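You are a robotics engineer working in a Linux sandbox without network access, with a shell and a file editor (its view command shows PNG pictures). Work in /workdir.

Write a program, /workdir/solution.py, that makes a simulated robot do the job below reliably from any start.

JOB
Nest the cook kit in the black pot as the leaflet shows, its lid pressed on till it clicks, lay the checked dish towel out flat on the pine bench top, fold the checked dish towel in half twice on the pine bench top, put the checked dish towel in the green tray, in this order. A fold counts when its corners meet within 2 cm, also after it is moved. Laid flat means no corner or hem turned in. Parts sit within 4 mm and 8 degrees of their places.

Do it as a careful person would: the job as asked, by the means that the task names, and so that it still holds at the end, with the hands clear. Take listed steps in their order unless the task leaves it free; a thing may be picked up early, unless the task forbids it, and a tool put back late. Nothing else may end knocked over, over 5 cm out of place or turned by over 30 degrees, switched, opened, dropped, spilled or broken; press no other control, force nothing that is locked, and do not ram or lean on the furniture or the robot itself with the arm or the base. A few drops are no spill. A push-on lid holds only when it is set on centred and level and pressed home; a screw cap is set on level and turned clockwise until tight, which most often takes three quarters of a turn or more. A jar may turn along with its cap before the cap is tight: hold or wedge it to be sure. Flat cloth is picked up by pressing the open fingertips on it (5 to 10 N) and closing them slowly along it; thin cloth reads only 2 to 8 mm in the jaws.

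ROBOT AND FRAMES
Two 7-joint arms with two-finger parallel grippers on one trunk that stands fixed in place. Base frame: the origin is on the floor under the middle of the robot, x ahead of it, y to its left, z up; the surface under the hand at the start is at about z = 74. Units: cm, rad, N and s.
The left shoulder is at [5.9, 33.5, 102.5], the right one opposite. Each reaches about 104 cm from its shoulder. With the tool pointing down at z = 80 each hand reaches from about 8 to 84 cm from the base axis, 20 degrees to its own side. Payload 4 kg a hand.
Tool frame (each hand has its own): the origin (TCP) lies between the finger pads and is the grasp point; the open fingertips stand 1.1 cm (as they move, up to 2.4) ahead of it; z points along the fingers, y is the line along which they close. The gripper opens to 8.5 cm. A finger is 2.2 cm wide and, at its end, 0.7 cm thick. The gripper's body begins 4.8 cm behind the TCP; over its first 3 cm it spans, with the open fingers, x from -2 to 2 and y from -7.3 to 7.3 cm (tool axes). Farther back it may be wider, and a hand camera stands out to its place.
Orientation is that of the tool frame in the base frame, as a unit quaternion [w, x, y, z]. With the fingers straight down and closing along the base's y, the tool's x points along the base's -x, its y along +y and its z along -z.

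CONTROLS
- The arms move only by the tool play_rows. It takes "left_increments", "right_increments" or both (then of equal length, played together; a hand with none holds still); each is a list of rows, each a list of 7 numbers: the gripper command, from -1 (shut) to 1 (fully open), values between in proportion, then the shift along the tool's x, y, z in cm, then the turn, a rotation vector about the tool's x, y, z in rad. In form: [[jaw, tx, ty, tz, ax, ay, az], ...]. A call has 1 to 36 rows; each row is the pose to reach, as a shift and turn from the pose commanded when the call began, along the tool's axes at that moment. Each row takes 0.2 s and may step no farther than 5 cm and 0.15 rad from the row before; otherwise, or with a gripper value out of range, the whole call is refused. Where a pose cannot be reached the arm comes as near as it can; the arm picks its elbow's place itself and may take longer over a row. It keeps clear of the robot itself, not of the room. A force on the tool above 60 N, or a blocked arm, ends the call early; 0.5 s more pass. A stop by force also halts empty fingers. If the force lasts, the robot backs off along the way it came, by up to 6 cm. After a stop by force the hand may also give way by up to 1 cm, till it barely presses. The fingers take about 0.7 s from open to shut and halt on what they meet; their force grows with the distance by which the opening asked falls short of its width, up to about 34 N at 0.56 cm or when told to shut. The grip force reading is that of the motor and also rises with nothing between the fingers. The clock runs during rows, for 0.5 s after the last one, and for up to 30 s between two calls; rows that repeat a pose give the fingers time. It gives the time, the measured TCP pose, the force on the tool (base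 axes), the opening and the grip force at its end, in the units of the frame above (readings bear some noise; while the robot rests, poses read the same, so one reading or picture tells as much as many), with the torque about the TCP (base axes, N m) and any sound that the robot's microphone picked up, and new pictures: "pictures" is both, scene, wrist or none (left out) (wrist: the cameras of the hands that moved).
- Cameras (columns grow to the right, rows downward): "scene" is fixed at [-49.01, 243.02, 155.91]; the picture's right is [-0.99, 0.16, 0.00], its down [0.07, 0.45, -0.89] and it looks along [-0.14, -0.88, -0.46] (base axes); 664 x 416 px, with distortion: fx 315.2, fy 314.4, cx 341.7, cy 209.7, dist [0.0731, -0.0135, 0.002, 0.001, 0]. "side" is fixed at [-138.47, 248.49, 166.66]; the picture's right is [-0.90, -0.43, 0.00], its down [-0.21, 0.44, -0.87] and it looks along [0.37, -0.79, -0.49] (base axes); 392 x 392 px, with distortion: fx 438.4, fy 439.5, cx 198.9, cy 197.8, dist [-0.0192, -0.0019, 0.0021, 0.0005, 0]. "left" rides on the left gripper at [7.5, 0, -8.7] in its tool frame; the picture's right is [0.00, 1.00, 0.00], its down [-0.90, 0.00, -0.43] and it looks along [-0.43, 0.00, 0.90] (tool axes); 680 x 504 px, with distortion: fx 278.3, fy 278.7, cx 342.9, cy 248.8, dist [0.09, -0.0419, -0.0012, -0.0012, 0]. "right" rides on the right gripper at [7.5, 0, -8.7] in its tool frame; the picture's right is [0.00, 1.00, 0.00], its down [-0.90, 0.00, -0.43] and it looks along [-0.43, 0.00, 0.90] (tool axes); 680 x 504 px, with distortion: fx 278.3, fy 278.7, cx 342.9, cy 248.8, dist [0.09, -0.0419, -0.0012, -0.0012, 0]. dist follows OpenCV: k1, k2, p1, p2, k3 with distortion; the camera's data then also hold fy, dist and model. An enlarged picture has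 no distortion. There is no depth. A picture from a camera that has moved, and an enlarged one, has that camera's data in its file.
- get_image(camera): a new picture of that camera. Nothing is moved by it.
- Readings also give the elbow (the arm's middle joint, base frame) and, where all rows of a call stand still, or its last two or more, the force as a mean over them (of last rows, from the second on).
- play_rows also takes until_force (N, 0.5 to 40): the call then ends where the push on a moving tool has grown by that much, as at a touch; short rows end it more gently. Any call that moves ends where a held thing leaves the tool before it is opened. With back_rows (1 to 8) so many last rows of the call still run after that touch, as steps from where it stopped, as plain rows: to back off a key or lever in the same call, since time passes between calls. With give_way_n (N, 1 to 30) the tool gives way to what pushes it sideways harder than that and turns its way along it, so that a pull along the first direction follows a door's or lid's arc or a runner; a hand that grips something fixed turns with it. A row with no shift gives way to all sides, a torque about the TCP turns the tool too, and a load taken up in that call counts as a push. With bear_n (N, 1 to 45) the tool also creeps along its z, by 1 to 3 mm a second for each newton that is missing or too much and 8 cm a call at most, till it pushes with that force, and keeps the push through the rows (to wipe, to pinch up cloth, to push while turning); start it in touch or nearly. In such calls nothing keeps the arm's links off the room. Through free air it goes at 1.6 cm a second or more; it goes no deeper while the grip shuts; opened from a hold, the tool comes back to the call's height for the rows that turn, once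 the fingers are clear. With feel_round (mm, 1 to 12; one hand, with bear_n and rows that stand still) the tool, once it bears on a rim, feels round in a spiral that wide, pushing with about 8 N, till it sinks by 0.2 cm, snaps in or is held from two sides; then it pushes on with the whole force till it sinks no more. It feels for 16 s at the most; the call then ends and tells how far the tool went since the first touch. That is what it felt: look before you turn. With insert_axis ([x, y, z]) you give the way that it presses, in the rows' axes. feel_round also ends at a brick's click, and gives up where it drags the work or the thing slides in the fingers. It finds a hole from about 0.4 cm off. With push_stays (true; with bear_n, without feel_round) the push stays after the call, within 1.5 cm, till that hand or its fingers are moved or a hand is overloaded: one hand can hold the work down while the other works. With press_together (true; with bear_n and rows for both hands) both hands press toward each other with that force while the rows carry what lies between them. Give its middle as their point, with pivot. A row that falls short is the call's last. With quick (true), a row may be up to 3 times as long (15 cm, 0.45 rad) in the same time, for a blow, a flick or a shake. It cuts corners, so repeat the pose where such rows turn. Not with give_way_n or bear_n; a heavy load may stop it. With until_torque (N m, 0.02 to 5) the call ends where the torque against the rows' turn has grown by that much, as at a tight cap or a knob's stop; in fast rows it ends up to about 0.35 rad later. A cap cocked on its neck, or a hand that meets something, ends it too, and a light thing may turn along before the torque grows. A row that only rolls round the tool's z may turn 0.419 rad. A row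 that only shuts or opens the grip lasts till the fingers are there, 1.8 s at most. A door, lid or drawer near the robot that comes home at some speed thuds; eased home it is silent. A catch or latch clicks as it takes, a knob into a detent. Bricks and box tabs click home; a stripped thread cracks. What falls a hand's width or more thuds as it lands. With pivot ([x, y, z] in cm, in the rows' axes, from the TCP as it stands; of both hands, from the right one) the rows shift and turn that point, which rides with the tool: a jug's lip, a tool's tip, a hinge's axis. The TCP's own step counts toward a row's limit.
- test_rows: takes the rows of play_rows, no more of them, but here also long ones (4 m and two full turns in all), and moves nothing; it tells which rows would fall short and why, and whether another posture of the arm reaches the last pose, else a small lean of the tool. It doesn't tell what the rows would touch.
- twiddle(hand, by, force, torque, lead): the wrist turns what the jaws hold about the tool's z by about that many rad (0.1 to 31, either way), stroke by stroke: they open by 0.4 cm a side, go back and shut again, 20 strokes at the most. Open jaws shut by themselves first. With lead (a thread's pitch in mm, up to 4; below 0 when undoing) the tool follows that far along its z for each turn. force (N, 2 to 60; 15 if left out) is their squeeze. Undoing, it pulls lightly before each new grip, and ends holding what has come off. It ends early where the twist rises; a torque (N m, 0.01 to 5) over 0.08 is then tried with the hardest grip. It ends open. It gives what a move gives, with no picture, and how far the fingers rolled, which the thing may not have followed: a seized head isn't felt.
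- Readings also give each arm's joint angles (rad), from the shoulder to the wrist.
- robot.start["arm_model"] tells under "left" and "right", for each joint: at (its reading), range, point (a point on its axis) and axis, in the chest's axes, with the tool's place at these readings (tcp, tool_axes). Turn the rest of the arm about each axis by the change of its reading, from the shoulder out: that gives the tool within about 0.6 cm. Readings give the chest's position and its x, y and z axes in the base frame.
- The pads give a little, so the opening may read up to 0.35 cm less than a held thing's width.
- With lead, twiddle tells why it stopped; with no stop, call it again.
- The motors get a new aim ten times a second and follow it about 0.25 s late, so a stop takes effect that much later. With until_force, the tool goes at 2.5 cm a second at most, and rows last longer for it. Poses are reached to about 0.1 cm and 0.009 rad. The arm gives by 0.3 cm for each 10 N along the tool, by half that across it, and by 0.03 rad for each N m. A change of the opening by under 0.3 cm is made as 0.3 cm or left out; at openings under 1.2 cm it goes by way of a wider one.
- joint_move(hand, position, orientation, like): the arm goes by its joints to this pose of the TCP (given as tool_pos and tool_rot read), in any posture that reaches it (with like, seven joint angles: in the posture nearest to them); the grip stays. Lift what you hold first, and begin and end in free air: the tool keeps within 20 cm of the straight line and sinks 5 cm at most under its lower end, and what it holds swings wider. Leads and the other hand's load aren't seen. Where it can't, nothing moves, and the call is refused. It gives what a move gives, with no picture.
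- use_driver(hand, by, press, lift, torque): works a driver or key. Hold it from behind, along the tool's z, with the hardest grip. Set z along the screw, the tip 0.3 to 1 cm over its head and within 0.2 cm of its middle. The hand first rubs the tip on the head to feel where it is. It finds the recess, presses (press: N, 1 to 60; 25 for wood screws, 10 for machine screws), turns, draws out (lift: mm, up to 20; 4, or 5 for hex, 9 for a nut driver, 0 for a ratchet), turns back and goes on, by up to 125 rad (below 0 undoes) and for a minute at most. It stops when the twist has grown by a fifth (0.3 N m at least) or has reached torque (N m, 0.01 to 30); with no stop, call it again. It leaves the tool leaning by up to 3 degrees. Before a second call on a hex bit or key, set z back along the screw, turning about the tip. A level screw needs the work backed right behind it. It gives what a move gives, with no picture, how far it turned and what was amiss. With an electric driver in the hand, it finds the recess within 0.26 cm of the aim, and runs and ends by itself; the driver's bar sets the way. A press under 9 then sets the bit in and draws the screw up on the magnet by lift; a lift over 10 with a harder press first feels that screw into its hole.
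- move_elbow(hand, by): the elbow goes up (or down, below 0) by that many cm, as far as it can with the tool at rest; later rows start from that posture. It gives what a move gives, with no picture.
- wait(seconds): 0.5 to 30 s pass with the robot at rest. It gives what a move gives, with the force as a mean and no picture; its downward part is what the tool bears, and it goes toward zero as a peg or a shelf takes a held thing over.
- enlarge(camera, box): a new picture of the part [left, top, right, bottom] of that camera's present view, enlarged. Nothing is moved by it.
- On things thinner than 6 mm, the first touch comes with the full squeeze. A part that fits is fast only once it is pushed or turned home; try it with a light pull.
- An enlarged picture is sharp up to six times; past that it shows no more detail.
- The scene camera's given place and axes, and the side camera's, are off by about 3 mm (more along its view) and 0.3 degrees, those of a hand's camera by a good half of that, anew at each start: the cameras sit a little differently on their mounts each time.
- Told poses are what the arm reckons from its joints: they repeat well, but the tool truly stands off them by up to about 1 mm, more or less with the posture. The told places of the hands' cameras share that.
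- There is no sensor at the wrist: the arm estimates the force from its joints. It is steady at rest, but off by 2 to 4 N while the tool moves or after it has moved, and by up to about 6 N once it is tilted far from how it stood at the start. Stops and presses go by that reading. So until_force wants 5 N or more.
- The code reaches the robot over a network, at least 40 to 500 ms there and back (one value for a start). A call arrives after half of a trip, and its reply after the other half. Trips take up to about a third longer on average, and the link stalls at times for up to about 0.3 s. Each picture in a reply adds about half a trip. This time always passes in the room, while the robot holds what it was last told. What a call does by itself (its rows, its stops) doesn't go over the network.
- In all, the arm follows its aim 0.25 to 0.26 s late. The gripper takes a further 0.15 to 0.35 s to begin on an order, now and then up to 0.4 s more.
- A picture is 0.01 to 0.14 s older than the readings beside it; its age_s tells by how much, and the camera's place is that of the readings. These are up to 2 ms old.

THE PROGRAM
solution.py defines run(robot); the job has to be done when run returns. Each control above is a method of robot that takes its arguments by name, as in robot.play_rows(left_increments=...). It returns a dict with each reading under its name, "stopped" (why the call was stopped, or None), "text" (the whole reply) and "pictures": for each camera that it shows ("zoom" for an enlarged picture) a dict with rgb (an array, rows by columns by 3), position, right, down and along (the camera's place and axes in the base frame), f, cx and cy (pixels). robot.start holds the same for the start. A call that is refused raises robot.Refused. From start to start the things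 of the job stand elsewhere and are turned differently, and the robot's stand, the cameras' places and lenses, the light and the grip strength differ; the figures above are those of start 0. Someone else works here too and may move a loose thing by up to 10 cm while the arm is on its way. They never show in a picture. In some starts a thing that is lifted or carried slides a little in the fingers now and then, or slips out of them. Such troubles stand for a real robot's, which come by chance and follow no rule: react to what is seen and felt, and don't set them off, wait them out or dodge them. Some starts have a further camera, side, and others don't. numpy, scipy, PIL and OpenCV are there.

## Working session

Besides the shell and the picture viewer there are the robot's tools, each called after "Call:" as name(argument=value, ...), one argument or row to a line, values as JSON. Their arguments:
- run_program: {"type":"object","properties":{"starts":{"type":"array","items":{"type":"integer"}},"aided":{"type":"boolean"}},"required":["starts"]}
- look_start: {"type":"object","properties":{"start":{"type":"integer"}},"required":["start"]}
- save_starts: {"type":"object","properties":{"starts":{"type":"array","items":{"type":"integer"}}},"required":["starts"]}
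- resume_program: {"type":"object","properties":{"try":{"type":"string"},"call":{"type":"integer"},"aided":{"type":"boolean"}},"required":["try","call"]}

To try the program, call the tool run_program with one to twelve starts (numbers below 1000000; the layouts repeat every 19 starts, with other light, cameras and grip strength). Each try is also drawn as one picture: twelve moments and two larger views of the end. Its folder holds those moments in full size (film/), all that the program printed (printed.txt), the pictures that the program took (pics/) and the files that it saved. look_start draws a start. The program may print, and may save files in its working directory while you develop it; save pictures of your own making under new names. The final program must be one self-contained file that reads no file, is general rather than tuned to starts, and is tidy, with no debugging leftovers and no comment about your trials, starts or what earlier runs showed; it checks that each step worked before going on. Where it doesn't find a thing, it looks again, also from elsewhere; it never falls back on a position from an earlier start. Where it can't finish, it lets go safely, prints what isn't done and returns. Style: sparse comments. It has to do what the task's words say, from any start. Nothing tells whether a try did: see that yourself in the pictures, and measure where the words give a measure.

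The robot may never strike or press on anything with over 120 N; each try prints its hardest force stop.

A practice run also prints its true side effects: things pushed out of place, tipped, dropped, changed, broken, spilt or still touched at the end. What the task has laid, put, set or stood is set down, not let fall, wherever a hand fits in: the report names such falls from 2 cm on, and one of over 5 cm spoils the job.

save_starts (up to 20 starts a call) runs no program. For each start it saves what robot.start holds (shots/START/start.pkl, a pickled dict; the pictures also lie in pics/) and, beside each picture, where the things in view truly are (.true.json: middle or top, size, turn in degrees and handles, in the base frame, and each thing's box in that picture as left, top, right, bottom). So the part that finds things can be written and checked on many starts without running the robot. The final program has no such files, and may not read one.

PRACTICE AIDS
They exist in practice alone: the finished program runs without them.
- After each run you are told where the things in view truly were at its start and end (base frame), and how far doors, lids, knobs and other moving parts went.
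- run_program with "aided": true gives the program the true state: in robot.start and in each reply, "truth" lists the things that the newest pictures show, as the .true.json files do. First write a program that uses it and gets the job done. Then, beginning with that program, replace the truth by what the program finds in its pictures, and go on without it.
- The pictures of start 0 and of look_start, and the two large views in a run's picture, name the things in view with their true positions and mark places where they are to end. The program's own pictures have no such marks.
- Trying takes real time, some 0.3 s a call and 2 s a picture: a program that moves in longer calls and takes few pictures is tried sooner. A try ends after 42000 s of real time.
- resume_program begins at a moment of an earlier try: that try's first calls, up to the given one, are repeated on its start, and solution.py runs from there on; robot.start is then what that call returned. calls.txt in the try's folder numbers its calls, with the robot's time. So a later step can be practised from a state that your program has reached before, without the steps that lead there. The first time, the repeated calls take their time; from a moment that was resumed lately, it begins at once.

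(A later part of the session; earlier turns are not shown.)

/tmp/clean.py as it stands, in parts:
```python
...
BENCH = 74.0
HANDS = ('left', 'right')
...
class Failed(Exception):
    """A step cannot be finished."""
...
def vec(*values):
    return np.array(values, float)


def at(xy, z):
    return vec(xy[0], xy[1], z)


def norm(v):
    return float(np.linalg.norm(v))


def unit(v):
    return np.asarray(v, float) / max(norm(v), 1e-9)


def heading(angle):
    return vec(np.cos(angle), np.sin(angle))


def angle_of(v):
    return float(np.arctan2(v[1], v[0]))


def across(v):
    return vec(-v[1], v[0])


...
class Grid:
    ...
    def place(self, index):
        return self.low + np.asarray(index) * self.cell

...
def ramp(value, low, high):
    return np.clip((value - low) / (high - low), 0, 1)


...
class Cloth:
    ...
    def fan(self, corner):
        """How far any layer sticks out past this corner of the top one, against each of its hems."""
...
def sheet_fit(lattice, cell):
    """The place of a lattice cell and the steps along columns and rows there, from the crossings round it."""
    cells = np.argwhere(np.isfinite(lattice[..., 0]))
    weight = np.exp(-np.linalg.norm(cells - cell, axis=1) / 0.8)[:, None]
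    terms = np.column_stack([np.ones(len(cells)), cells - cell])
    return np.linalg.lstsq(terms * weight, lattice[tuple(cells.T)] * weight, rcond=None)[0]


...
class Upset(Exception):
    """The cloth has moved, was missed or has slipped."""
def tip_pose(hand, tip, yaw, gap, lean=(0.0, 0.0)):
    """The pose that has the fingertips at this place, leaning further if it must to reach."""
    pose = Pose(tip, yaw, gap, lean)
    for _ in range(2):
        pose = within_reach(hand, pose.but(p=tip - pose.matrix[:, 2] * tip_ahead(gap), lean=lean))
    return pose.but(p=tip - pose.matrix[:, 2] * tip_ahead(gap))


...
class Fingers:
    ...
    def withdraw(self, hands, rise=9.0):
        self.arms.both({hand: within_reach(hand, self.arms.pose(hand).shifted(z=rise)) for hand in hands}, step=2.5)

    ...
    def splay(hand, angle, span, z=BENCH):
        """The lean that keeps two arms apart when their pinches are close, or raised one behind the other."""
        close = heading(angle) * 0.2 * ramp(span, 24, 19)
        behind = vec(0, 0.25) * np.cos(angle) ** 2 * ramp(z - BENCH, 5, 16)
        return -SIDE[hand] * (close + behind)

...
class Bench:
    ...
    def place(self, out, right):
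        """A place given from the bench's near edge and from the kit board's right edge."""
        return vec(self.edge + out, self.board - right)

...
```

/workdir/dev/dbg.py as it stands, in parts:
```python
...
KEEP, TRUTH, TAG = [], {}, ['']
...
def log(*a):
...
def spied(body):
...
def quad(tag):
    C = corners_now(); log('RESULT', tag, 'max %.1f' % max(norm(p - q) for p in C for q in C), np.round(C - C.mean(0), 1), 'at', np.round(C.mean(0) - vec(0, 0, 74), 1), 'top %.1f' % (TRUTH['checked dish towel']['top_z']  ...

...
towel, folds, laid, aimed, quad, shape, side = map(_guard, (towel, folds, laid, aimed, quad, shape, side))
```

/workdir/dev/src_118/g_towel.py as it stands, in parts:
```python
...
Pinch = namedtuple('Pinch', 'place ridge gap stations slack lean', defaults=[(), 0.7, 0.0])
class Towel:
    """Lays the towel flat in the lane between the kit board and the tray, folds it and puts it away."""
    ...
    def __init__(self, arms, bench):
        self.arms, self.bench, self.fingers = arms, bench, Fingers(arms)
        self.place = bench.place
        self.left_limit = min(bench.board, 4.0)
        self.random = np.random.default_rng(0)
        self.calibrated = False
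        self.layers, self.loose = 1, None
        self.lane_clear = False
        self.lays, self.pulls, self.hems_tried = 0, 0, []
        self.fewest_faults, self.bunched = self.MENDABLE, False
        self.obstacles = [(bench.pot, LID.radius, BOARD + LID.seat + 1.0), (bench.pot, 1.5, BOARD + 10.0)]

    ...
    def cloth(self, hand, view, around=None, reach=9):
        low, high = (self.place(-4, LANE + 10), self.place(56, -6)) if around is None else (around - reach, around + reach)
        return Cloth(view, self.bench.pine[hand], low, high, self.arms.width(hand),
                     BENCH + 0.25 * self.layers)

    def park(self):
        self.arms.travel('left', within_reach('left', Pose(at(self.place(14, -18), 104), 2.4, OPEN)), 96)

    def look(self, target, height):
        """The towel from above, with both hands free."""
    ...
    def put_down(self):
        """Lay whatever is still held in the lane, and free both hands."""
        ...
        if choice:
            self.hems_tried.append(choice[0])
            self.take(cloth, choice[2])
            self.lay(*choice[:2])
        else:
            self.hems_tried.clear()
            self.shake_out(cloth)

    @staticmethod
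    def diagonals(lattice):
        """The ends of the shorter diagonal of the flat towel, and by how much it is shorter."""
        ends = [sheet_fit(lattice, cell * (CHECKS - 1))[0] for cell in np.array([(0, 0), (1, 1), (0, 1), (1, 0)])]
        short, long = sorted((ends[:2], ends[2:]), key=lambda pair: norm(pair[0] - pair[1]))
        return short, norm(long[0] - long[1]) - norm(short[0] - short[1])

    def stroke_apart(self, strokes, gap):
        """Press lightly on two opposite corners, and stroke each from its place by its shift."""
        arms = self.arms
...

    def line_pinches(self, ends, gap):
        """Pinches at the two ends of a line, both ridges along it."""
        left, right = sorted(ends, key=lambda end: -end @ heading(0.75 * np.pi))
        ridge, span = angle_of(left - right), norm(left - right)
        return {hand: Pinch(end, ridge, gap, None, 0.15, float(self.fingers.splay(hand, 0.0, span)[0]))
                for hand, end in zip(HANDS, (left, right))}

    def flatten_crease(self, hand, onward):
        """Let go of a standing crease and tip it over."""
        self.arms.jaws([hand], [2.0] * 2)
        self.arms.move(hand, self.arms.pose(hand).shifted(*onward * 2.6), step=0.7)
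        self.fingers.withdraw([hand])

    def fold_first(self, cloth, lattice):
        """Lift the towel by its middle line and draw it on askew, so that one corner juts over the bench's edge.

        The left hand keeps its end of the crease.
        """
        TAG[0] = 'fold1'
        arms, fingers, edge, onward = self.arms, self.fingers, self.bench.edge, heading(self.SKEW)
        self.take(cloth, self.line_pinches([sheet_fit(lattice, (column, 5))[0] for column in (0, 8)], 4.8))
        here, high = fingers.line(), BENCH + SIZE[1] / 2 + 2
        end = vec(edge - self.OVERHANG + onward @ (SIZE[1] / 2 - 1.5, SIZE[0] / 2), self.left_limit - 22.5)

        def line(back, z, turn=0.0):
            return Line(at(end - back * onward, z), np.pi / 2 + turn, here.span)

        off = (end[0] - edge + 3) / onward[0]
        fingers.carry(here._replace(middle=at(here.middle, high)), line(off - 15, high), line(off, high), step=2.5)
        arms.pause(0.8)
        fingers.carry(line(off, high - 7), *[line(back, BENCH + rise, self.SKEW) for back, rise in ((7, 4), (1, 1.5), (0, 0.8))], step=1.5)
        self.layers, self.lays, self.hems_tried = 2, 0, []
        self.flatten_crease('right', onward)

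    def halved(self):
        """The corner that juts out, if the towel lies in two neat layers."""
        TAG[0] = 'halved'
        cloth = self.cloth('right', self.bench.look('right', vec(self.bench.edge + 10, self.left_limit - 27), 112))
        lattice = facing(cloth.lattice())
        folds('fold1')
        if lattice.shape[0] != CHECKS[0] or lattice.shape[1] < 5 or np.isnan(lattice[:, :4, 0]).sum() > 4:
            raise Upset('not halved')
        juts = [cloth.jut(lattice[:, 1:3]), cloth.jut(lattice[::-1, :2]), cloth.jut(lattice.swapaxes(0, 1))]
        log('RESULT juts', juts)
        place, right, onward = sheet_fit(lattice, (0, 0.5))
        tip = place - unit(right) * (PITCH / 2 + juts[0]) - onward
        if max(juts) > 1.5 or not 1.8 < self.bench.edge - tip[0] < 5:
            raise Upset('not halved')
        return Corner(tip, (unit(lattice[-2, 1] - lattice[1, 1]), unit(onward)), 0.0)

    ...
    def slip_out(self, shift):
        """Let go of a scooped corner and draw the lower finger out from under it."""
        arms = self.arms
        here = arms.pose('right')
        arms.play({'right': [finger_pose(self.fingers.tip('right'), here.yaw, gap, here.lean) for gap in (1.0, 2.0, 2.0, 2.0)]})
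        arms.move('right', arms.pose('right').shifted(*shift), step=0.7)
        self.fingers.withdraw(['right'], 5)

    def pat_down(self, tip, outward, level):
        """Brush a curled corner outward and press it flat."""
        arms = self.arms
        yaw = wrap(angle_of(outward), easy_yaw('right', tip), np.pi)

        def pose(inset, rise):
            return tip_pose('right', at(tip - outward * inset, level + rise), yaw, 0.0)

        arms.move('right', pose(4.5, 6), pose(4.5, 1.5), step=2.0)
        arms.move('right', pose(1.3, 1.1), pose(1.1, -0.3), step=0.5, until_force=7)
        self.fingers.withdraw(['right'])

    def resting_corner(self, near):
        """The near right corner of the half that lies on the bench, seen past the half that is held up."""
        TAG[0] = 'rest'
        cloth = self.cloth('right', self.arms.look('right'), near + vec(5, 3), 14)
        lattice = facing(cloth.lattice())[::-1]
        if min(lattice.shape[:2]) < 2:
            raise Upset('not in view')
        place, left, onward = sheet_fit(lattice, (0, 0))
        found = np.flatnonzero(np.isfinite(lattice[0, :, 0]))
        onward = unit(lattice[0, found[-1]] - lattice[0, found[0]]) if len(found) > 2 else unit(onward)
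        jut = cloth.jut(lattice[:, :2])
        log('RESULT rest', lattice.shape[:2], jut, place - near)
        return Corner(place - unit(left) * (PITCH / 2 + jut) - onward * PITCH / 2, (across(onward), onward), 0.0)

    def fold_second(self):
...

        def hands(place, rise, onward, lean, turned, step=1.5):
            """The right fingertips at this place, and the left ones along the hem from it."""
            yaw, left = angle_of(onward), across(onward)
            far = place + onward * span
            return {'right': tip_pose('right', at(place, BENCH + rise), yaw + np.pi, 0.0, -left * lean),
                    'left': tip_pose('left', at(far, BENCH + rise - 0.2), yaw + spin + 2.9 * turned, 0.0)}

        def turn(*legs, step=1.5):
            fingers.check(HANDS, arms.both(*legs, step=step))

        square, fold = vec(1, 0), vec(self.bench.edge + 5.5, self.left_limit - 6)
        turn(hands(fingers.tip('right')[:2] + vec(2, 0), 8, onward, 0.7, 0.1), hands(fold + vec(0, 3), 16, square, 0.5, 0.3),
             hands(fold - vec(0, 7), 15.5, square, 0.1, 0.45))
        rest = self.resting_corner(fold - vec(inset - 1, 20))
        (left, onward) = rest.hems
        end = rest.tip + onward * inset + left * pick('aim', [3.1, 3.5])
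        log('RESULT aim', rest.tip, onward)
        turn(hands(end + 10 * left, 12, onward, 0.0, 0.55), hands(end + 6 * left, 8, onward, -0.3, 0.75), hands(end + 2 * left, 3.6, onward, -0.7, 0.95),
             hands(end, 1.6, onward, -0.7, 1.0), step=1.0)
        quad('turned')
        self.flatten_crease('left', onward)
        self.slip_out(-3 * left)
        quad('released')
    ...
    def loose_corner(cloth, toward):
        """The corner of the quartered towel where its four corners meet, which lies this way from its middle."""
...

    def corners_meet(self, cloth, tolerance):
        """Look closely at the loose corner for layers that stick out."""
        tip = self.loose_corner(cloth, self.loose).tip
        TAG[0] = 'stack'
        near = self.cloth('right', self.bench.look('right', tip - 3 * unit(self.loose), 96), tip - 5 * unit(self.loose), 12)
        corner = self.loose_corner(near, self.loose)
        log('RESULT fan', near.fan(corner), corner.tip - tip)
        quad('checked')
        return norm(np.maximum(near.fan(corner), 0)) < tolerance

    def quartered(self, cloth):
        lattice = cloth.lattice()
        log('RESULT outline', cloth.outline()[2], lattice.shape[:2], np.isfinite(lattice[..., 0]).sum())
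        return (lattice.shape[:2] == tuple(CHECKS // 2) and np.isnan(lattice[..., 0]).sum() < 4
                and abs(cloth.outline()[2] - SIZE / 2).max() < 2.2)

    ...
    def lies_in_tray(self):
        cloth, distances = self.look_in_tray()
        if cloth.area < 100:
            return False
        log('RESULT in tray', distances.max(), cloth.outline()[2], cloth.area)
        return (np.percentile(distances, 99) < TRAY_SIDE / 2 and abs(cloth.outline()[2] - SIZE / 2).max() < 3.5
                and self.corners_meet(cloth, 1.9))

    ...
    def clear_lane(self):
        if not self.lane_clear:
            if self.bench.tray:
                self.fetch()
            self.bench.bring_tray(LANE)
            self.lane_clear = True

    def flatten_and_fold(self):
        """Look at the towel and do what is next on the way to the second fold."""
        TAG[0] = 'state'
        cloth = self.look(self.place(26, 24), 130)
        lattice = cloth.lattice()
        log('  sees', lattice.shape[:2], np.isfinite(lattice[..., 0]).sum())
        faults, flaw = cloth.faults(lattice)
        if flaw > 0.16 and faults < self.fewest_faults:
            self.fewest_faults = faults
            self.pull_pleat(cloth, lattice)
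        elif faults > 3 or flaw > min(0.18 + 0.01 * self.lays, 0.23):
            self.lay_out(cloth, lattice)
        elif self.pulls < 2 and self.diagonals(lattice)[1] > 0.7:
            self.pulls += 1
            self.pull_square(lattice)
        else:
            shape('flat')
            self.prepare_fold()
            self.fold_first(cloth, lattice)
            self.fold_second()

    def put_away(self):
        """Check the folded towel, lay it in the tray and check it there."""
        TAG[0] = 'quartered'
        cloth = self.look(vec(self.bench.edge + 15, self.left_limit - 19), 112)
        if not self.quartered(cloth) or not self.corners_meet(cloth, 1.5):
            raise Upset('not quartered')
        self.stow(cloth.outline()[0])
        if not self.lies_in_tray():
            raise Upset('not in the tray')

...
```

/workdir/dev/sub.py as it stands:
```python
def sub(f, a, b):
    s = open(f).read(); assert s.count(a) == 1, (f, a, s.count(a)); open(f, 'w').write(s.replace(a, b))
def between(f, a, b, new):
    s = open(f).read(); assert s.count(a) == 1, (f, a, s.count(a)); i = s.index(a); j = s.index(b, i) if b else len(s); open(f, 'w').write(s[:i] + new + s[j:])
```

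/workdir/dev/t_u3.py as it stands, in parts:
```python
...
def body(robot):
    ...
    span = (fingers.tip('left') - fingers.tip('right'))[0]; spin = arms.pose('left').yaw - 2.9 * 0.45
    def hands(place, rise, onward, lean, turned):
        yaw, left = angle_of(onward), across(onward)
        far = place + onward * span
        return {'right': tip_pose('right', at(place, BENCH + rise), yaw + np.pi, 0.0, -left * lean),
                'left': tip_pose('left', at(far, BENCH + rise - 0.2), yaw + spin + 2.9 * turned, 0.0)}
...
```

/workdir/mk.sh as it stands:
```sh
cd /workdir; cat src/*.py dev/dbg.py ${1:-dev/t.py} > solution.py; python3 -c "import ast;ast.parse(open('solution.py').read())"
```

```bash
cd /workdir && cat > /tmp/e.py <<'EOF'
import sys; sys.path.insert(0,'dev')
from sub import sub, between
f='src/g_towel.py'
between(f, "    def pat_down(self", "    def resting_corner", '''    def leave_corner(self, rest):
        """Pin the turned corner with the left hand, while the right one slips out from under it and smooths it."""
        arms, (left, onward) = self.arms, rest.hems

        def move(hand, lean, *stations, **options):
            tips = [at(rest.tip + 1.1 * onward + inward * left, BENCH + rise) for inward, rise in stations]
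            arms.move(hand, *[tip_pose(hand, tip, angle_of(onward) + np.pi, 0.0, lean * left) for tip in tips], **options)

        move('left', -0.5, (16.5, 10))
        move('left', -0.8, (7.7, 5))
        move('left', -0.8, (5.7, 2.5), (5.7, 0.8), step=0.5, until_force=8)
        self.slip_out(-3 * left)
        quad('released')
        move('right', 0.7, (0, 5), (2.7, 3.5), step=1.5)
        move('right', 0.7, (2.7, 1.15), (-1, 1.15), step=0.5)
        move('right', 0.7, (-2, 6), step=1.5)
        self.fingers.withdraw(HANDS, 12)

''')
between(f, "        (left, onward) = rest.hems", "    @staticmethod\n    def loose_corner", '''        left, onward = rest.hems
        end = rest.tip + (inset - 0.4) * onward + 2.7 * left
        log('RESULT aim', rest.tip, onward)
        stations = (10, 12, 0.0, 0.55), (6, 8, -0.3, 0.75), (2, 3.6, -0.7, 0.95), (0, 1.4, -0.7, 1.0)
        turn(*[hands(end + short * left, rise, onward, lean, turned) for short, rise, lean, turned in stations], step=1.0)
        quad('turned')
        self.flatten_crease('left', onward)
        self.leave_corner(rest)
        self.layers, self.loose, self.beneath = 4, vec(-1, -1), rest.tip

''')
sub(f, "def hands(place, rise, onward, lean, turned, step=1.5):", "def hands(place, rise, onward, lean, turned):")
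sub(f, "self.layers, self.loose = 1, None", "self.layers, self.loose, self.beneath = 1, None, None")
between(f, "    def corners_meet(", "    def quartered(", '''    def corners_meet(self, cloth, beneath=None):
        """Look closely at the loose corner for layers that stick out, or that it hides at a known place."""
        tip = self.loose_corner(cloth, self.loose).tip
        TAG[0] = 'stack'
        near = self.cloth('right', self.bench.look('right', tip - 3 * unit(self.loose), 96), tip - 5 * unit(self.loose), 12)
        corner = self.loose_corner(near, self.loose)
        spread = np.maximum(near.fan(corner), 0)
        if beneath is not None:
            spread += np.maximum(np.array(corner.hems) @ (beneath - corner.tip), 0)
        log('RESULT fan', near.fan(corner), spread, corner.tip)
        quad('checked')
        return norm(spread) < 1.4 + 0.7 * ramp(self.arms.last['time'] / self.PATIENCE, 0.6, 0.9)

''')
sub(f, "self.corners_meet(cloth, 1.9)", "self.corners_meet(cloth)")
sub(f, "self.corners_meet(cloth, 1.5)", "self.corners_meet(cloth, self.beneath)")
sub(f, "if max(juts) > 1.5 or", "if max(juts) > 1.1 or")
sub(f, "elif self.pulls < 2 and self.diagonals(lattice)[1] > 0.7:", "elif self.pulls < 3 and self.diagonals(lattice)[1] > 0.6 + 0.1 * self.pulls:")
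between(f, "    def line_pinches(", "    def flatten_crease", '''    def middle_pinches(self, lattice):
        """Pinches at the two ends of the flat towel's middle line, both ridges along it."""
        ends = [sheet_fit(lattice, (column, 5))[0] for column in (0, 8)]
        left, right = sorted(ends, key=lambda end: -end @ heading(0.75 * np.pi))
        ridge, span = angle_of(left - right), norm(left - right)
        return {hand: Pinch(end, ridge, 4.8, None, 0.15, float(self.fingers.splay(hand, 0.0, span)[0]))
                for hand, end in zip(HANDS, (left, right + 0.18 * across(heading(ridge))))}

''')
sub(f, "self.line_pinches([sheet_fit(lattice, (column, 5))[0] for column in (0, 8)], 4.8)", "self.middle_pinches(lattice)")
EOF
python3 /tmp/e.py; grep -n "def ramp" -A3 src/*.py; cat > dev/t.py <<'EOF'

_run = Towel.run
def _limited(self):
    self.park()
    while self.arms.last['time'] < 1250:
        try:
            self.clear_lane()
            self.flatten_and_fold()
            if self.layers == 4:
                self.put_away(); log('RESULT SUCCESS')
                if self.arms.last['time'] < 950: raise Upset('again')
                return
        except Upset as upset:
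            log('UPSET', upset)
            self.put_down()
            self.layers, self.bunched = 1, self.bunched or self.layers == 4
    raise Failed('time')
Towel.run = _limited
run = spied(run)
EOF
sh mk.sh; python3 dev/strip.py /tmp/clean.py; python3 -m pyflakes /tmp/clean.py 2>/dev/null; wc -l /tmp/clean.py
```

```text
src/b_see.py:51:def ramp(value, low, high):
src/b_see.py-52-    return np.clip((value - low) / (high - low), 0, 1)
src/b_see.py-53-
src/b_see.py-54-
1925 /tmp/clean.py
```

```bash
cd /workdir && cat src/c_kit.py
```

```text
# ---------------------------------------------------------------- the cook kit

BOARD = BENCH + 0.9

# A mark is a ring (height, outer and inner radius) whose tint must pass from `low` to `high`.
Mark = namedtuple('Mark', 'z outer inner tint low high')
# A grip: depth of the fingertips under the top, then the openings to enter, to hold and as held.
Grip = namedtuple('Grip', 'depth entry hold width')
Part = namedtuple('Part', 'name height radius rim_z rim_radius bright seat grip marks')

POT = Part('pot', 7.8, 5.0, 7.8, 5.0, False, 0.0, None,
           [Mark(7.8, 4.9, 4.2, LIGHT, -0.6, -1.0), Mark(7.8, 4.9, 4.2, BLUE, -0.02, 0.08)])
RING = Part('windscreen ring', 5.6, 4.65, 5.6, 4.57, True, 0.3, Grip(1.65, 5.4, 6.9, 6.4),
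            [Mark(5.6, 4.7, 4.45, LIGHT, -1.15, -0.8), Mark(5.6, 3.8, -1, BLUE, 0.16, 0.08),
             Mark(5.6, 3.8, -1, BLUE, -0.25, -0.12), Mark(5.6, 3.8, -1, RED, 0.2, 0.1)])
DISH = Part('brass dish', 2.0, 3.85, 2.0, 3.8, False, 0.3, Grip(0.45, 4.6, 6.1, 5.7),
            [Mark(2.0, 3.3, -1, BLUE, 0.02, -0.15), Mark(2.0, 3.3, -1, RED, 0.3, 0.2)])
STOVE = Part('can stove', 4.5, 2.9, 4.5, 2.35, False, 0.5, Grip(0.55, 5.8, 4.4, 4.75),
             [Mark(4.5, 2.0, -1, RED, 0.1, 0.0), Mark(4.5, 2.0, -1, BLUE, 0.0, 0.08),
              Mark(3.9, 2.85, 2.55, LIGHT, -0.35, -0.6), Mark(3.9, 2.85, 2.55, BLUE, 0.06, 0.16),
              Mark(3.9, 2.85, 2.55, RED, -0.12, -0.03)])
COVER = Part('flame cover', 3.6, 3.25, 2.0, 3.2, False, 3.0, Grip(1.3, 3.0, 0.0, 1.37),
             [Mark(2.0, 2.9, 1.5, RED, 0.1, 0.2), Mark(2.0, 2.9, 1.5, BLUE, 0.15, 0.05)])
MEASURE = Part('fuel measure', 1.6, 1.4, 1.6, 1.4, False, 5.2, Grip(1.0, 4.2, 2.4, 2.77),
               [Mark(1.6, 1.1, -1, LIGHT, -0.5, -0.1), Mark(1.6, 1.1, -1, RED, 0.12, 0.02),
                Mark(1.6, 1.1, -1, BLUE, -0.02, 0.08), Mark(1.6, 2.6, 2.0, BLUE, 0.2, 0.1)])
LID = Part('lid', 2.8, 5.2, 0.9, 5.2, False, 7.1, Grip(1.5, 4.0, 0.0, 2.15),
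           [Mark(2.8, 0.8, -1, RED, 0.3, 0.55), Mark(0.9, 4.6, 2.5, BLUE, 0.0, 0.1)])
NESTING = (RING, DISH, STOVE, COVER, MEASURE, LID)
UPTURNED_STOVE = STOVE._replace(rim_z=3.9, rim_radius=2.8, marks=[*STOVE.marks[:2], Mark(4.0, 2.0, -1, LIGHT, -0.8, -0.5)])
KIT_AREA = (20, -20), (82, 58)


def likeness(view, pine, grid, part, foot):
    """For each cell, how well the picture shows this part standing there at height `foot`."""
    points = grid.points(foot + part.rim_z)
    colours, seen = view.sample(points)
    score = np.maximum(circle_evidence(grid, colours, seen, part.rim_radius), 0)
    for mark in part.marks:
        layer = tints(view.sample(grid.points(foot + mark.z))[0], pine)[..., mark.tint]
        score *= ramp(grid.ring_mean(layer, mark.outer, mark.inner), mark.low, mark.high)
    return score


def shows(view, part, place, foot):
    """The best place for the part within 2 cm of this one, and its likeness there."""
    grid = Grid(place - 9, place + 9, 0.1)
    return grid.peak(likeness(view, pine_colour(view), grid, part, foot) * (grid.distance(place) < 2))


def find_parts(view, parts):
    """Where the picture shows these parts, by name."""
    grid, pine = Grid(*KIT_AREA, 0.14), pine_colour(view)
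    free = view.past_fingers(grid.points(BOARD + 3), OPEN)
    scores = {part.name: likeness(view, pine, grid, part, BOARD) * free for part in parts}
    found, left = {}, list(parts)
    while left:
        part = max(left, key=lambda p: scores[p.name].max())
        place, score = grid.peak(scores[part.name])
        if score < 0.3:
            break
        found[part.name] = place
        left.remove(part)
        for other in left:
            scores[other.name][grid.distance(place) < part.radius + other.radius - 1.0] = 0
    return found


def find_fallen_stove(view):
    """The stove's place and its axis if it lies (zero if it is upturned); None if it is seen neither way."""
    grid, pine = Grid(*KIT_AREA, 0.14), pine_colour(view)
    colours, seen = view.sample(grid.points(BOARD + STOVE.radius))
    tint = tints(colours, pine)
    purple = seen & (tint[..., RED] > 0) & (tint[..., BLUE] > 0.3)
    place, share = grid.peak(grid.ring_mean(purple, 2.6))
    if share > 0.6:
        return rectangle(grid.xy[ndimage.binary_opening(purple, iterations=3) & (grid.distance(place) < 4.2)])[:2]
    place, score = grid.peak(likeness(view, pine, grid, UPTURNED_STOVE, BOARD))
    return (place, np.zeros(2)) if score > 0.6 and shows(view, STOVE, place, BOARD)[1] < 0.55 else None


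def hand_outline(gap):
    """Points on the outside of the fingers, body, wrist and camera, in the tool's axes."""
    tip = tip_ahead(gap)
    rings = [(1.1, gap / 2 + 0.7, tip), (1.1, gap / 2 + 1.4, tip - 1.2), (1.5, gap / 2 + 3.1, tip - 4.2), (2.0, 7.3, -4.8),
             (4.0, 4.0, -13.0), (4.0, 4.0, -20.0)]
    fingers = [(x * i, y * j, z) for x, y, z in rings for i in (-1, 1) for j in (-1, -0.7, 0.7, 1)]
    camera = [(x, y, -6.0) for x in (4.0, 7.0, 10.0) for y in (-2.5, 0.0, 2.5)]
    return np.array(fingers + camera)


def clearance(pose, obstacles):
    """Least distance from the hand to upright cylinders given as (place, radius, top)."""
    points = pose.p + hand_outline(pose.gap) @ pose.matrix.T
    room = 9.0
    for place, radius, top in obstacles:
        beside = np.linalg.norm(points[:, :2] - place, axis=1) - radius
        room = min(room, np.maximum(beside, points[:, 2] - top).min())
    return room


def swung(pose, yaw):
    """The pose turned about the vertical, lean and all."""
    turn = yaw - pose.yaw
    return pose.but(yaw=yaw, lean=np.cos(turn) * np.asarray(pose.lean) + np.sin(turn) * across(pose.lean))


class Kit:
    """Nests the cook kit with the left hand."""

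    hand = 'left'
    CLEAR = 91.0
    CARRY = BOARD + POT.height + 1.3
    VIEW = 20.0
    LOOKOUTS = [((56, 24), 126, 0.0), ((52, 12), 120, -0.4), ((64, 34), 122, 0.3), ((44, 18), 120, 1.2),
                ((50, 36), 120, -1.4), ((60, 4), 124, 0.0)]

    def __init__(self, arms):
        self.arms = arms
        self.places = {}
        self.dish_offset = np.zeros(2)

    @property
    def pot(self):
        return self.places[POT.name]

    def overviews(self, first=0):
        for xy, height, turn in self.LOOKOUTS[first:] + self.LOOKOUTS[:first]:
            self.arms.travel(self.hand, camera_pose(self.hand, xy, height, np.pi + turn), self.CLEAR + 5)
            yield self.arms.look(self.hand)

    def survey(self, wanted, loose, first=0):
        """Look over the bench from one place after another until the wanted part is found."""
        for view in self.overviews(first):
            found = find_parts(view, [POT, *loose])
            self.places.update({name: place for name, place in found.items()
                                if norm(place - self.places.get(name, np.inf)) > 2.0})
            if wanted.name in found:
                return True
        return False

    def view_from_above(self, part, place, foot, yaw, gap=OPEN):
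        camera = place - heading(yaw) * 0.3 * part.radius
        self.arms.travel(self.hand, camera_pose(self.hand, camera, foot + part.rim_z + self.VIEW, yaw, gap), self.CLEAR)
        return self.arms.look(self.hand)

    @staticmethod
    def rim(view, part, place, foot, reach=0.5, spread=None):
        z = foot + part.rim_z
        spread = 0.12 * (part is STOVE) if spread is None else spread
        return fit_circle(view, place, z, part.rim_radius, reach, spread, part.bright and view.origin[2] > z + 16)

    def calibrate(self):
        """Find the camera's mounting error from two opposite views of the pot."""
        for _ in range(4):
            fits = []
            for turn in (-np.pi / 2, np.pi / 2):
                view = self.view_from_above(POT, self.pot, BOARD, easy_yaw(self.hand, self.pot) + turn)
                fits.append(self.rim(view, POT, self.pot, BOARD, 0.9, 0.16))
            if min(fit.support for fit in fits) > 0.5 and norm(fits[0].centre - fits[1].centre) < 1.6:
                middle = (fits[0].centre + fits[1].centre) / 2
                rise = self.VIEW * (POT.radius / np.mean([fit.radius for fit in fits]) - 1)
                self.arms.mount[self.hand] += self.arms.matrix(self.hand).T @ at(middle - fits[1].centre, rise)
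                self.places[POT.name] = middle
                return
            self.survey(POT, NESTING)
        raise Failed('the pot is not found')

    def obstacles(self, part, place, loose):
        return [(self.places[other.name], other.radius, BOARD + other.height) for other in (POT, *loose)
                if other is not part and other.name in self.places and norm(self.places[other.name] - place) > 1]

    def grip_pose(self, part, place, foot, loose):
        """The grip that keeps farthest from the other parts and leaves the camera a free view."""
        obstacles = self.obstacles(part, place, loose)
        z = foot + part.height - part.grip.depth + tip_ahead(part.grip.width)

        def merit(pose):
            sight = [place - heading(pose.yaw) * step for step in (3, 5, 7)]
            hidden = any(norm(point - spot) < radius + 1 and top > foot + part.rim_z + 2
                         for point in sight for spot, radius, top in obstacles)
            strain = max(twist(self.hand, xy, pose.yaw) for xy in (place, self.pot))
            crosswise = abs(np.dot(pose.lean, across(heading(pose.yaw))))
            return min(clearance(pose, obstacles), 1.5) - 0.5 * hidden - 0.1 * strain - 9 * (strain > 2.3) - 30 * crosswise

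        yaws = easy_yaw(self.hand, place) + np.arange(-22, 23) * 0.1
        return max((within_reach(self.hand, Pose(at(place, z), yaw, part.grip.entry)) for yaw in yaws), key=merit)

    def locate(self, part, loose):
        """Place and foot height of a loose part, measured from straight above."""
        for attempt in range(6):
            if part.name in self.places:
                place = self.places[part.name]
                yaw = self.grip_pose(part, place, BOARD, loose).yaw
                view = self.view_from_above(part, place, BOARD, yaw, part.grip.entry)
                place, score = shows(view, part, place, BOARD)
                foot = max((BOARD, BENCH), key=lambda z: self.rim(view, part, place, z, spread=0.0).support + 0.15 * (z == BOARD))
                fit = self.rim(view, part, place, foot)
                log('locate', part.name, fit.centre - T(part), fit.support, foot, score)
                if fit.support > 0.42 and score > (0.4 if part is STOVE else 0.1):
                    self.places[part.name] = fit.centre
                    return fit.centre, foot
            self.places.pop(part.name, None)
            for _ in range(5):
                if part is not STOVE or not self.tip_stove(loose):
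                    break
            if not self.survey(part, loose, attempt):
                break
        return None

    def spot_fallen_stove(self):
        for view in self.overviews():
            found = find_fallen_stove(view)
            for _ in range(2):
                found = found and find_fallen_stove(
                    self.view_from_above(UPTURNED_STOVE, found[0], BOARD, easy_yaw(self.hand, found[0])))
            if found:
                return found
        return None

    def tip_stove(self, loose):
        """Give the fallen stove a quarter turn, on a place that is cleared already; False if it is not found."""
        arms, hand, found = self.arms, self.hand, self.spot_fallen_stove()
        if not found:
            return False
        place, axis = found
        obstacles = self.obstacles(STOVE, place, loose)

        def merit(pose):
            return min(clearance(pose, obstacles), 0.5) - 0.05 * twist(hand, pose.p, pose.yaw) - 9 * (not reachable(hand, pose))

        grips = [within_reach(hand, Pose(at(place, BOARD + 3.6), angle_of(axis) + turn, 7.4))
                 for turn in np.linspace(0, 2 * np.pi, 4 if axis.any() else 24, endpoint=False)]
        grip = max(grips, key=lambda pose: merit(pose) + 0.7 * abs(heading(pose.yaw) @ axis))
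        rest = max((Pose(at(self.places[part.name], BOARD + 3.0), yaw, 7.4, -1.2 * heading(yaw))
                    for part in (RING, DISH) for yaw in np.arange(0, 2 * np.pi, 0.2)), key=merit)
        log('RESULT tip', place, axis, T(STOVE), 'grip', grip.yaw, merit(grip), 'rest', rest.p, rest.yaw, merit(rest))
        arms.travel(hand, grip.shifted(z=5), self.CLEAR)
        if self.lower(grip, 0.0) < 1.0:
            arms.jaws([hand], [4.1 if abs(across(heading(grip.yaw)) @ axis) > 0.5 else 5.4] * 2)
            log('  width', arms.width(hand), arms.squeeze(hand))
            rest = rest.but(gap=arms.gap[hand])
            arms.travel(hand, rest.shifted(z=3.5), self.CLEAR - 3, step=2.5)
            self.lower(rest, 1.0)
            log('  tipped', arms.pose(hand).p - rest.p, arms.pose(hand).lean, rest.lean)
            arms.jaws([hand], [7.4] * 4)
        arms.travel(hand, arms.pose(hand).but(p=at(arms.pose(hand).p, self.CLEAR), lean=(0.0, 0.0)), self.CLEAR)
        arms.square_up(hand, camera_pose(hand, *self.LOOKOUTS[0][:2], np.pi))
        return True

    def holds(self, part, drop):
        """Whether the part sits in the fingers as gripped, its foot `drop` under the TCP."""
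        if part.grip.hold < part.grip.entry:
            log('  width', self.arms.width(self.hand), self.arms.squeeze(self.hand))
            return abs(self.arms.width(self.hand) - part.grip.width) < 0.3
        tcp = self.arms.pose(self.hand).p
        fit = self.rim(self.arms.look(self.hand), part, tcp[:2], tcp[2] - drop, 0.7)
        log('  holds', fit.centre - tcp[:2], fit.support, 'true', T(part) - tcp[:2], TZ(part) - tcp[2] + drop)
        return fit.support > 0.35 and norm(fit.centre - tcp[:2]) < 0.7

    def let_go(self, part):
        inside = part.grip.hold > part.grip.entry
        self.arms.jaws([self.hand], [self.arms.width(self.hand) + (-1.0 if inside else 0.7)] * 2)
        here = self.arms.pose(self.hand)
        self.arms.move(self.hand, here.shifted(z=2), here.but(p=at(here.p, self.CLEAR)), step=2.5)

    def lower(self, pose, reserve=0.6):
        """Go down until something is touched; returns how far above the pose the hand stands."""
        self.arms.move(self.hand, pose.shifted(z=-reserve), step=0.5, until_force=5)
        return self.arms.pose(self.hand).p[2] - pose.p[2]

    def take(self, part, place, foot, loose):
        """Grip the part and lift it; returns the grip's pose, or None."""
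        arms, hand = self.arms, self.hand
        grip = self.grip_pose(part, place, foot, loose)
        hover = grip.shifted(z=part.grip.depth + 1.2)
        arms.travel(hand, grip.but(p=at(place, max(hover.p[2], 87.5))), self.CLEAR)
        arms.move(hand, hover, step=1.0, until_force=8)
        fit = self.rim(arms.look(hand), part, place, foot, 0.7)
        log('  hover', fit.centre - place, fit.support, 'true', T(part) - place, 'yaw', grip.yaw, grip.lean)
        if fit.support < 0.35 or norm(fit.centre - place) > 0.7 or self.lower(grip, 0.0) > 0.3:
            arms.move(hand, grip.but(p=at(place, self.CLEAR)))
            return None
        arms.jaws([hand], [part.grip.hold] * 2)
        weak = 0 < part.grip.hold < part.grip.entry and arms.squeeze(hand) < 10
        grip = grip.but(gap=part.grip.hold - 0.35 * weak)
        arms.move(hand, grip.shifted(z=1.0), step=0.5)
        arms.move(hand, grip.shifted(z=self.CARRY - foot), step=2.5)
        return grip

    def set_back(self, part, grip):
        """Return a badly held part to where it was taken, and let go."""
        self.arms.travel(self.hand, grip.shifted(z=4.0), self.arms.pose(self.hand).p[2], step=2.5)
        self.lower(grip)
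        self.let_go(part)

    def tilt_in(self, over, drop):
        """Dip one side of the ring into the pot first, so that the pot's rim guides it."""
        way = -heading(over.yaw)

        def dipped(shift, height, tilt):
            foot = at(self.pot + way * shift, BOARD + POT.height + height)
            return over.but(p=foot + drop * at(-way * np.sin(tilt), np.cos(tilt)), lean=np.add(over.lean, way * tilt))

        self.arms.move(self.hand, dipped(0.35, 1.3, 0.16))
        return self.arms.move(self.hand, dipped(0.35, 0.15, 0.16), dipped(-0.2, 0.15, 0.16), dipped(-0.15, -0.1, 0.08),
                              dipped(-0.1, -0.7, 0.0), dipped(0.0, -1.5, 0.0), step=0.3, until_force=7)

    def centre_dish(self, seated):
        """Push the dish to the middle with the stove that hangs in it."""
        way = -unit(self.dish_offset)
        yaw = wrap(angle_of(way), easy_yaw(self.hand, self.pot), np.pi)
        low = swung(seated, yaw).shifted(z=0.7)
        self.arms.move(self.hand, low.shifted(z=self.CARRY - BOARD - 1.2))
        self.lower(low, 0.0)
        self.arms.move(self.hand, low.shifted(*way * 0.8), low, step=0.2)
        return swung(seated, yaw)

    def press_lid(self, seated):
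        """Press the lid home, trying a little to each side if it will not click."""
        for shift in [(0, 0), *(0.17 * heading(angle) for angle in np.arange(6) * np.pi / 3)]:
            aim = seated.shifted(*shift)
            self.arms.move(self.hand, aim.shifted(z=1.3), step=1.0)
            self.arms.sounds.clear()
            high = self.lower(aim)
            log('  lid', high, T(LID) - T(POT), TZ(LID))
            for force in (22, 34, 45) if high < 0.45 else ():
                self.arms.jaws([self.hand], [seated.gap] * 10, bear_n=force)
                if any('snap' in sound or 'click' in sound for sound in self.arms.sounds):
                    return True
            self.arms.move(self.hand, self.arms.pose(self.hand).shifted(z=1.5), step=0.5)
        return False

    def put_in(self, part, grip, drop):
        """Carry the held part to the pot and seat it; False if it has to be taken anew."""
        arms, hand = self.arms, self.hand
        over = grip.but(p=at(self.pot, self.CARRY + drop))
        if not self.holds(part, drop) or arms.move(hand, over.shifted(*4.5 * heading(over.yaw)), step=2.5):
            return False
        fit = self.rim(arms.look(hand), POT, self.pot, BOARD, 1.6)
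        log('  pot', fit.centre - self.pot, fit.support, 'true', T(POT) - self.pot)
        if fit.support < 0.36 or norm(fit.centre - self.pot) > 0.4:
            self.places.pop(POT.name)
            return False
        if arms.move(hand, over, step=1.5) or not self.holds(part, drop):
            return False
        arms.settle(hand, over)
        seated = over.shifted(z=BOARD + part.seat - self.CARRY)
        if part is LID:
            return self.press_lid(seated)
        if part is RING and self.tilt_in(over, drop):
            arms.move(hand, over)
            return False
        if part is STOVE and norm(self.dish_offset) > 0.2:
            seated = self.centre_dish(seated)
        high = self.lower(seated)
        log('  lowered', high)
        # The fingers cannot follow the dish to the pot's floor, and let it glide down the rest.
        if high > (2.9 if part is DISH else 0.7):
            arms.move(hand, over)
            return False
        if part is DISH:
            arms.move(hand, arms.pose(hand).shifted(z=0.25))
        return True

    def offset_in_pot(self, view, part):
        foot = BOARD + part.seat
        if part is LID or part in (COVER, MEASURE) and shows(view, part, self.pot, foot)[1] < 0.3:
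            return None
        fit = self.rim(view, part, self.pot, foot, min(4.9 - part.radius, 1.6))
        if part in (DISH, STOVE):
            dish = fit_circle(view, self.pot, BOARD + 1.3, 3.7, 0.8, 0.3)
            self.dish_offset = (dish.centre - self.pot) * (dish.support > 0.55)
            fit = dish if part is DISH else fit
        log('  inspect', 'pot', self.pot - T(POT), 'part', fit.centre - self.pot, fit.support, 'true', T(part) - T(POT), TZ(part) - foot, 'dish', self.dish_offset, T(DISH) - T(POT))
        return fit.centre - self.pot if fit.support > (0.55 if part is DISH else 0.45) else None

    def inspect(self, part, loose):
        """Measure the pot from above; returns the part's offset in it, or None if it is not seen there."""
        for _ in range(6):
            if POT.name not in self.places and not self.survey(POT, loose):
                break
            view = self.view_from_above(POT, self.pot, BOARD, easy_yaw(self.hand, self.pot))
            if part is LID and shows(view, LID, self.pot, BOARD + LID.seat)[1] > 0.3:
                return np.zeros(2)
            guess = self.places.pop(POT.name)
            pot = self.rim(view, POT, guess, BOARD, 2.2)
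            if pot.support > 0.45:
                self.places[POT.name] = pot.centre
                if norm(pot.centre - guess) < 0.5:
                    return self.offset_in_pot(view, part)
        raise Failed('the pot is not found')

    def nest(self, part, loose):
        source = self.locate(part, loose)
        for tolerance in np.linspace(0.27, 0.38, 8):
            if source is None:
                break
            TAG[0] = part.name
            grip = self.take(part, *source, loose)
            placed = grip is not None and self.put_in(part, grip, grip.p[2] - source[1])
            if placed:
                self.let_go(part)
            elif grip is not None:
                self.set_back(part, grip)
            offset = self.inspect(part, loose) if grip is not None else None
            if offset is None or part is LID and not placed:
                source = self.locate(part, loose)
            elif part is DISH or max(norm(offset), norm(self.dish_offset) * (part is STOVE)) < tolerance:
                return
            else:
                source = self.pot + offset, BOARD + part.seat
        raise Failed(f'the {part.name} is not nested')

    def run(self):
        if not self.survey(POT, NESTING):
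            raise Failed('the pot is not found')
        self.calibrate()
        for index, part in enumerate(NESTING):
            self.nest(part, NESTING[index:])
```

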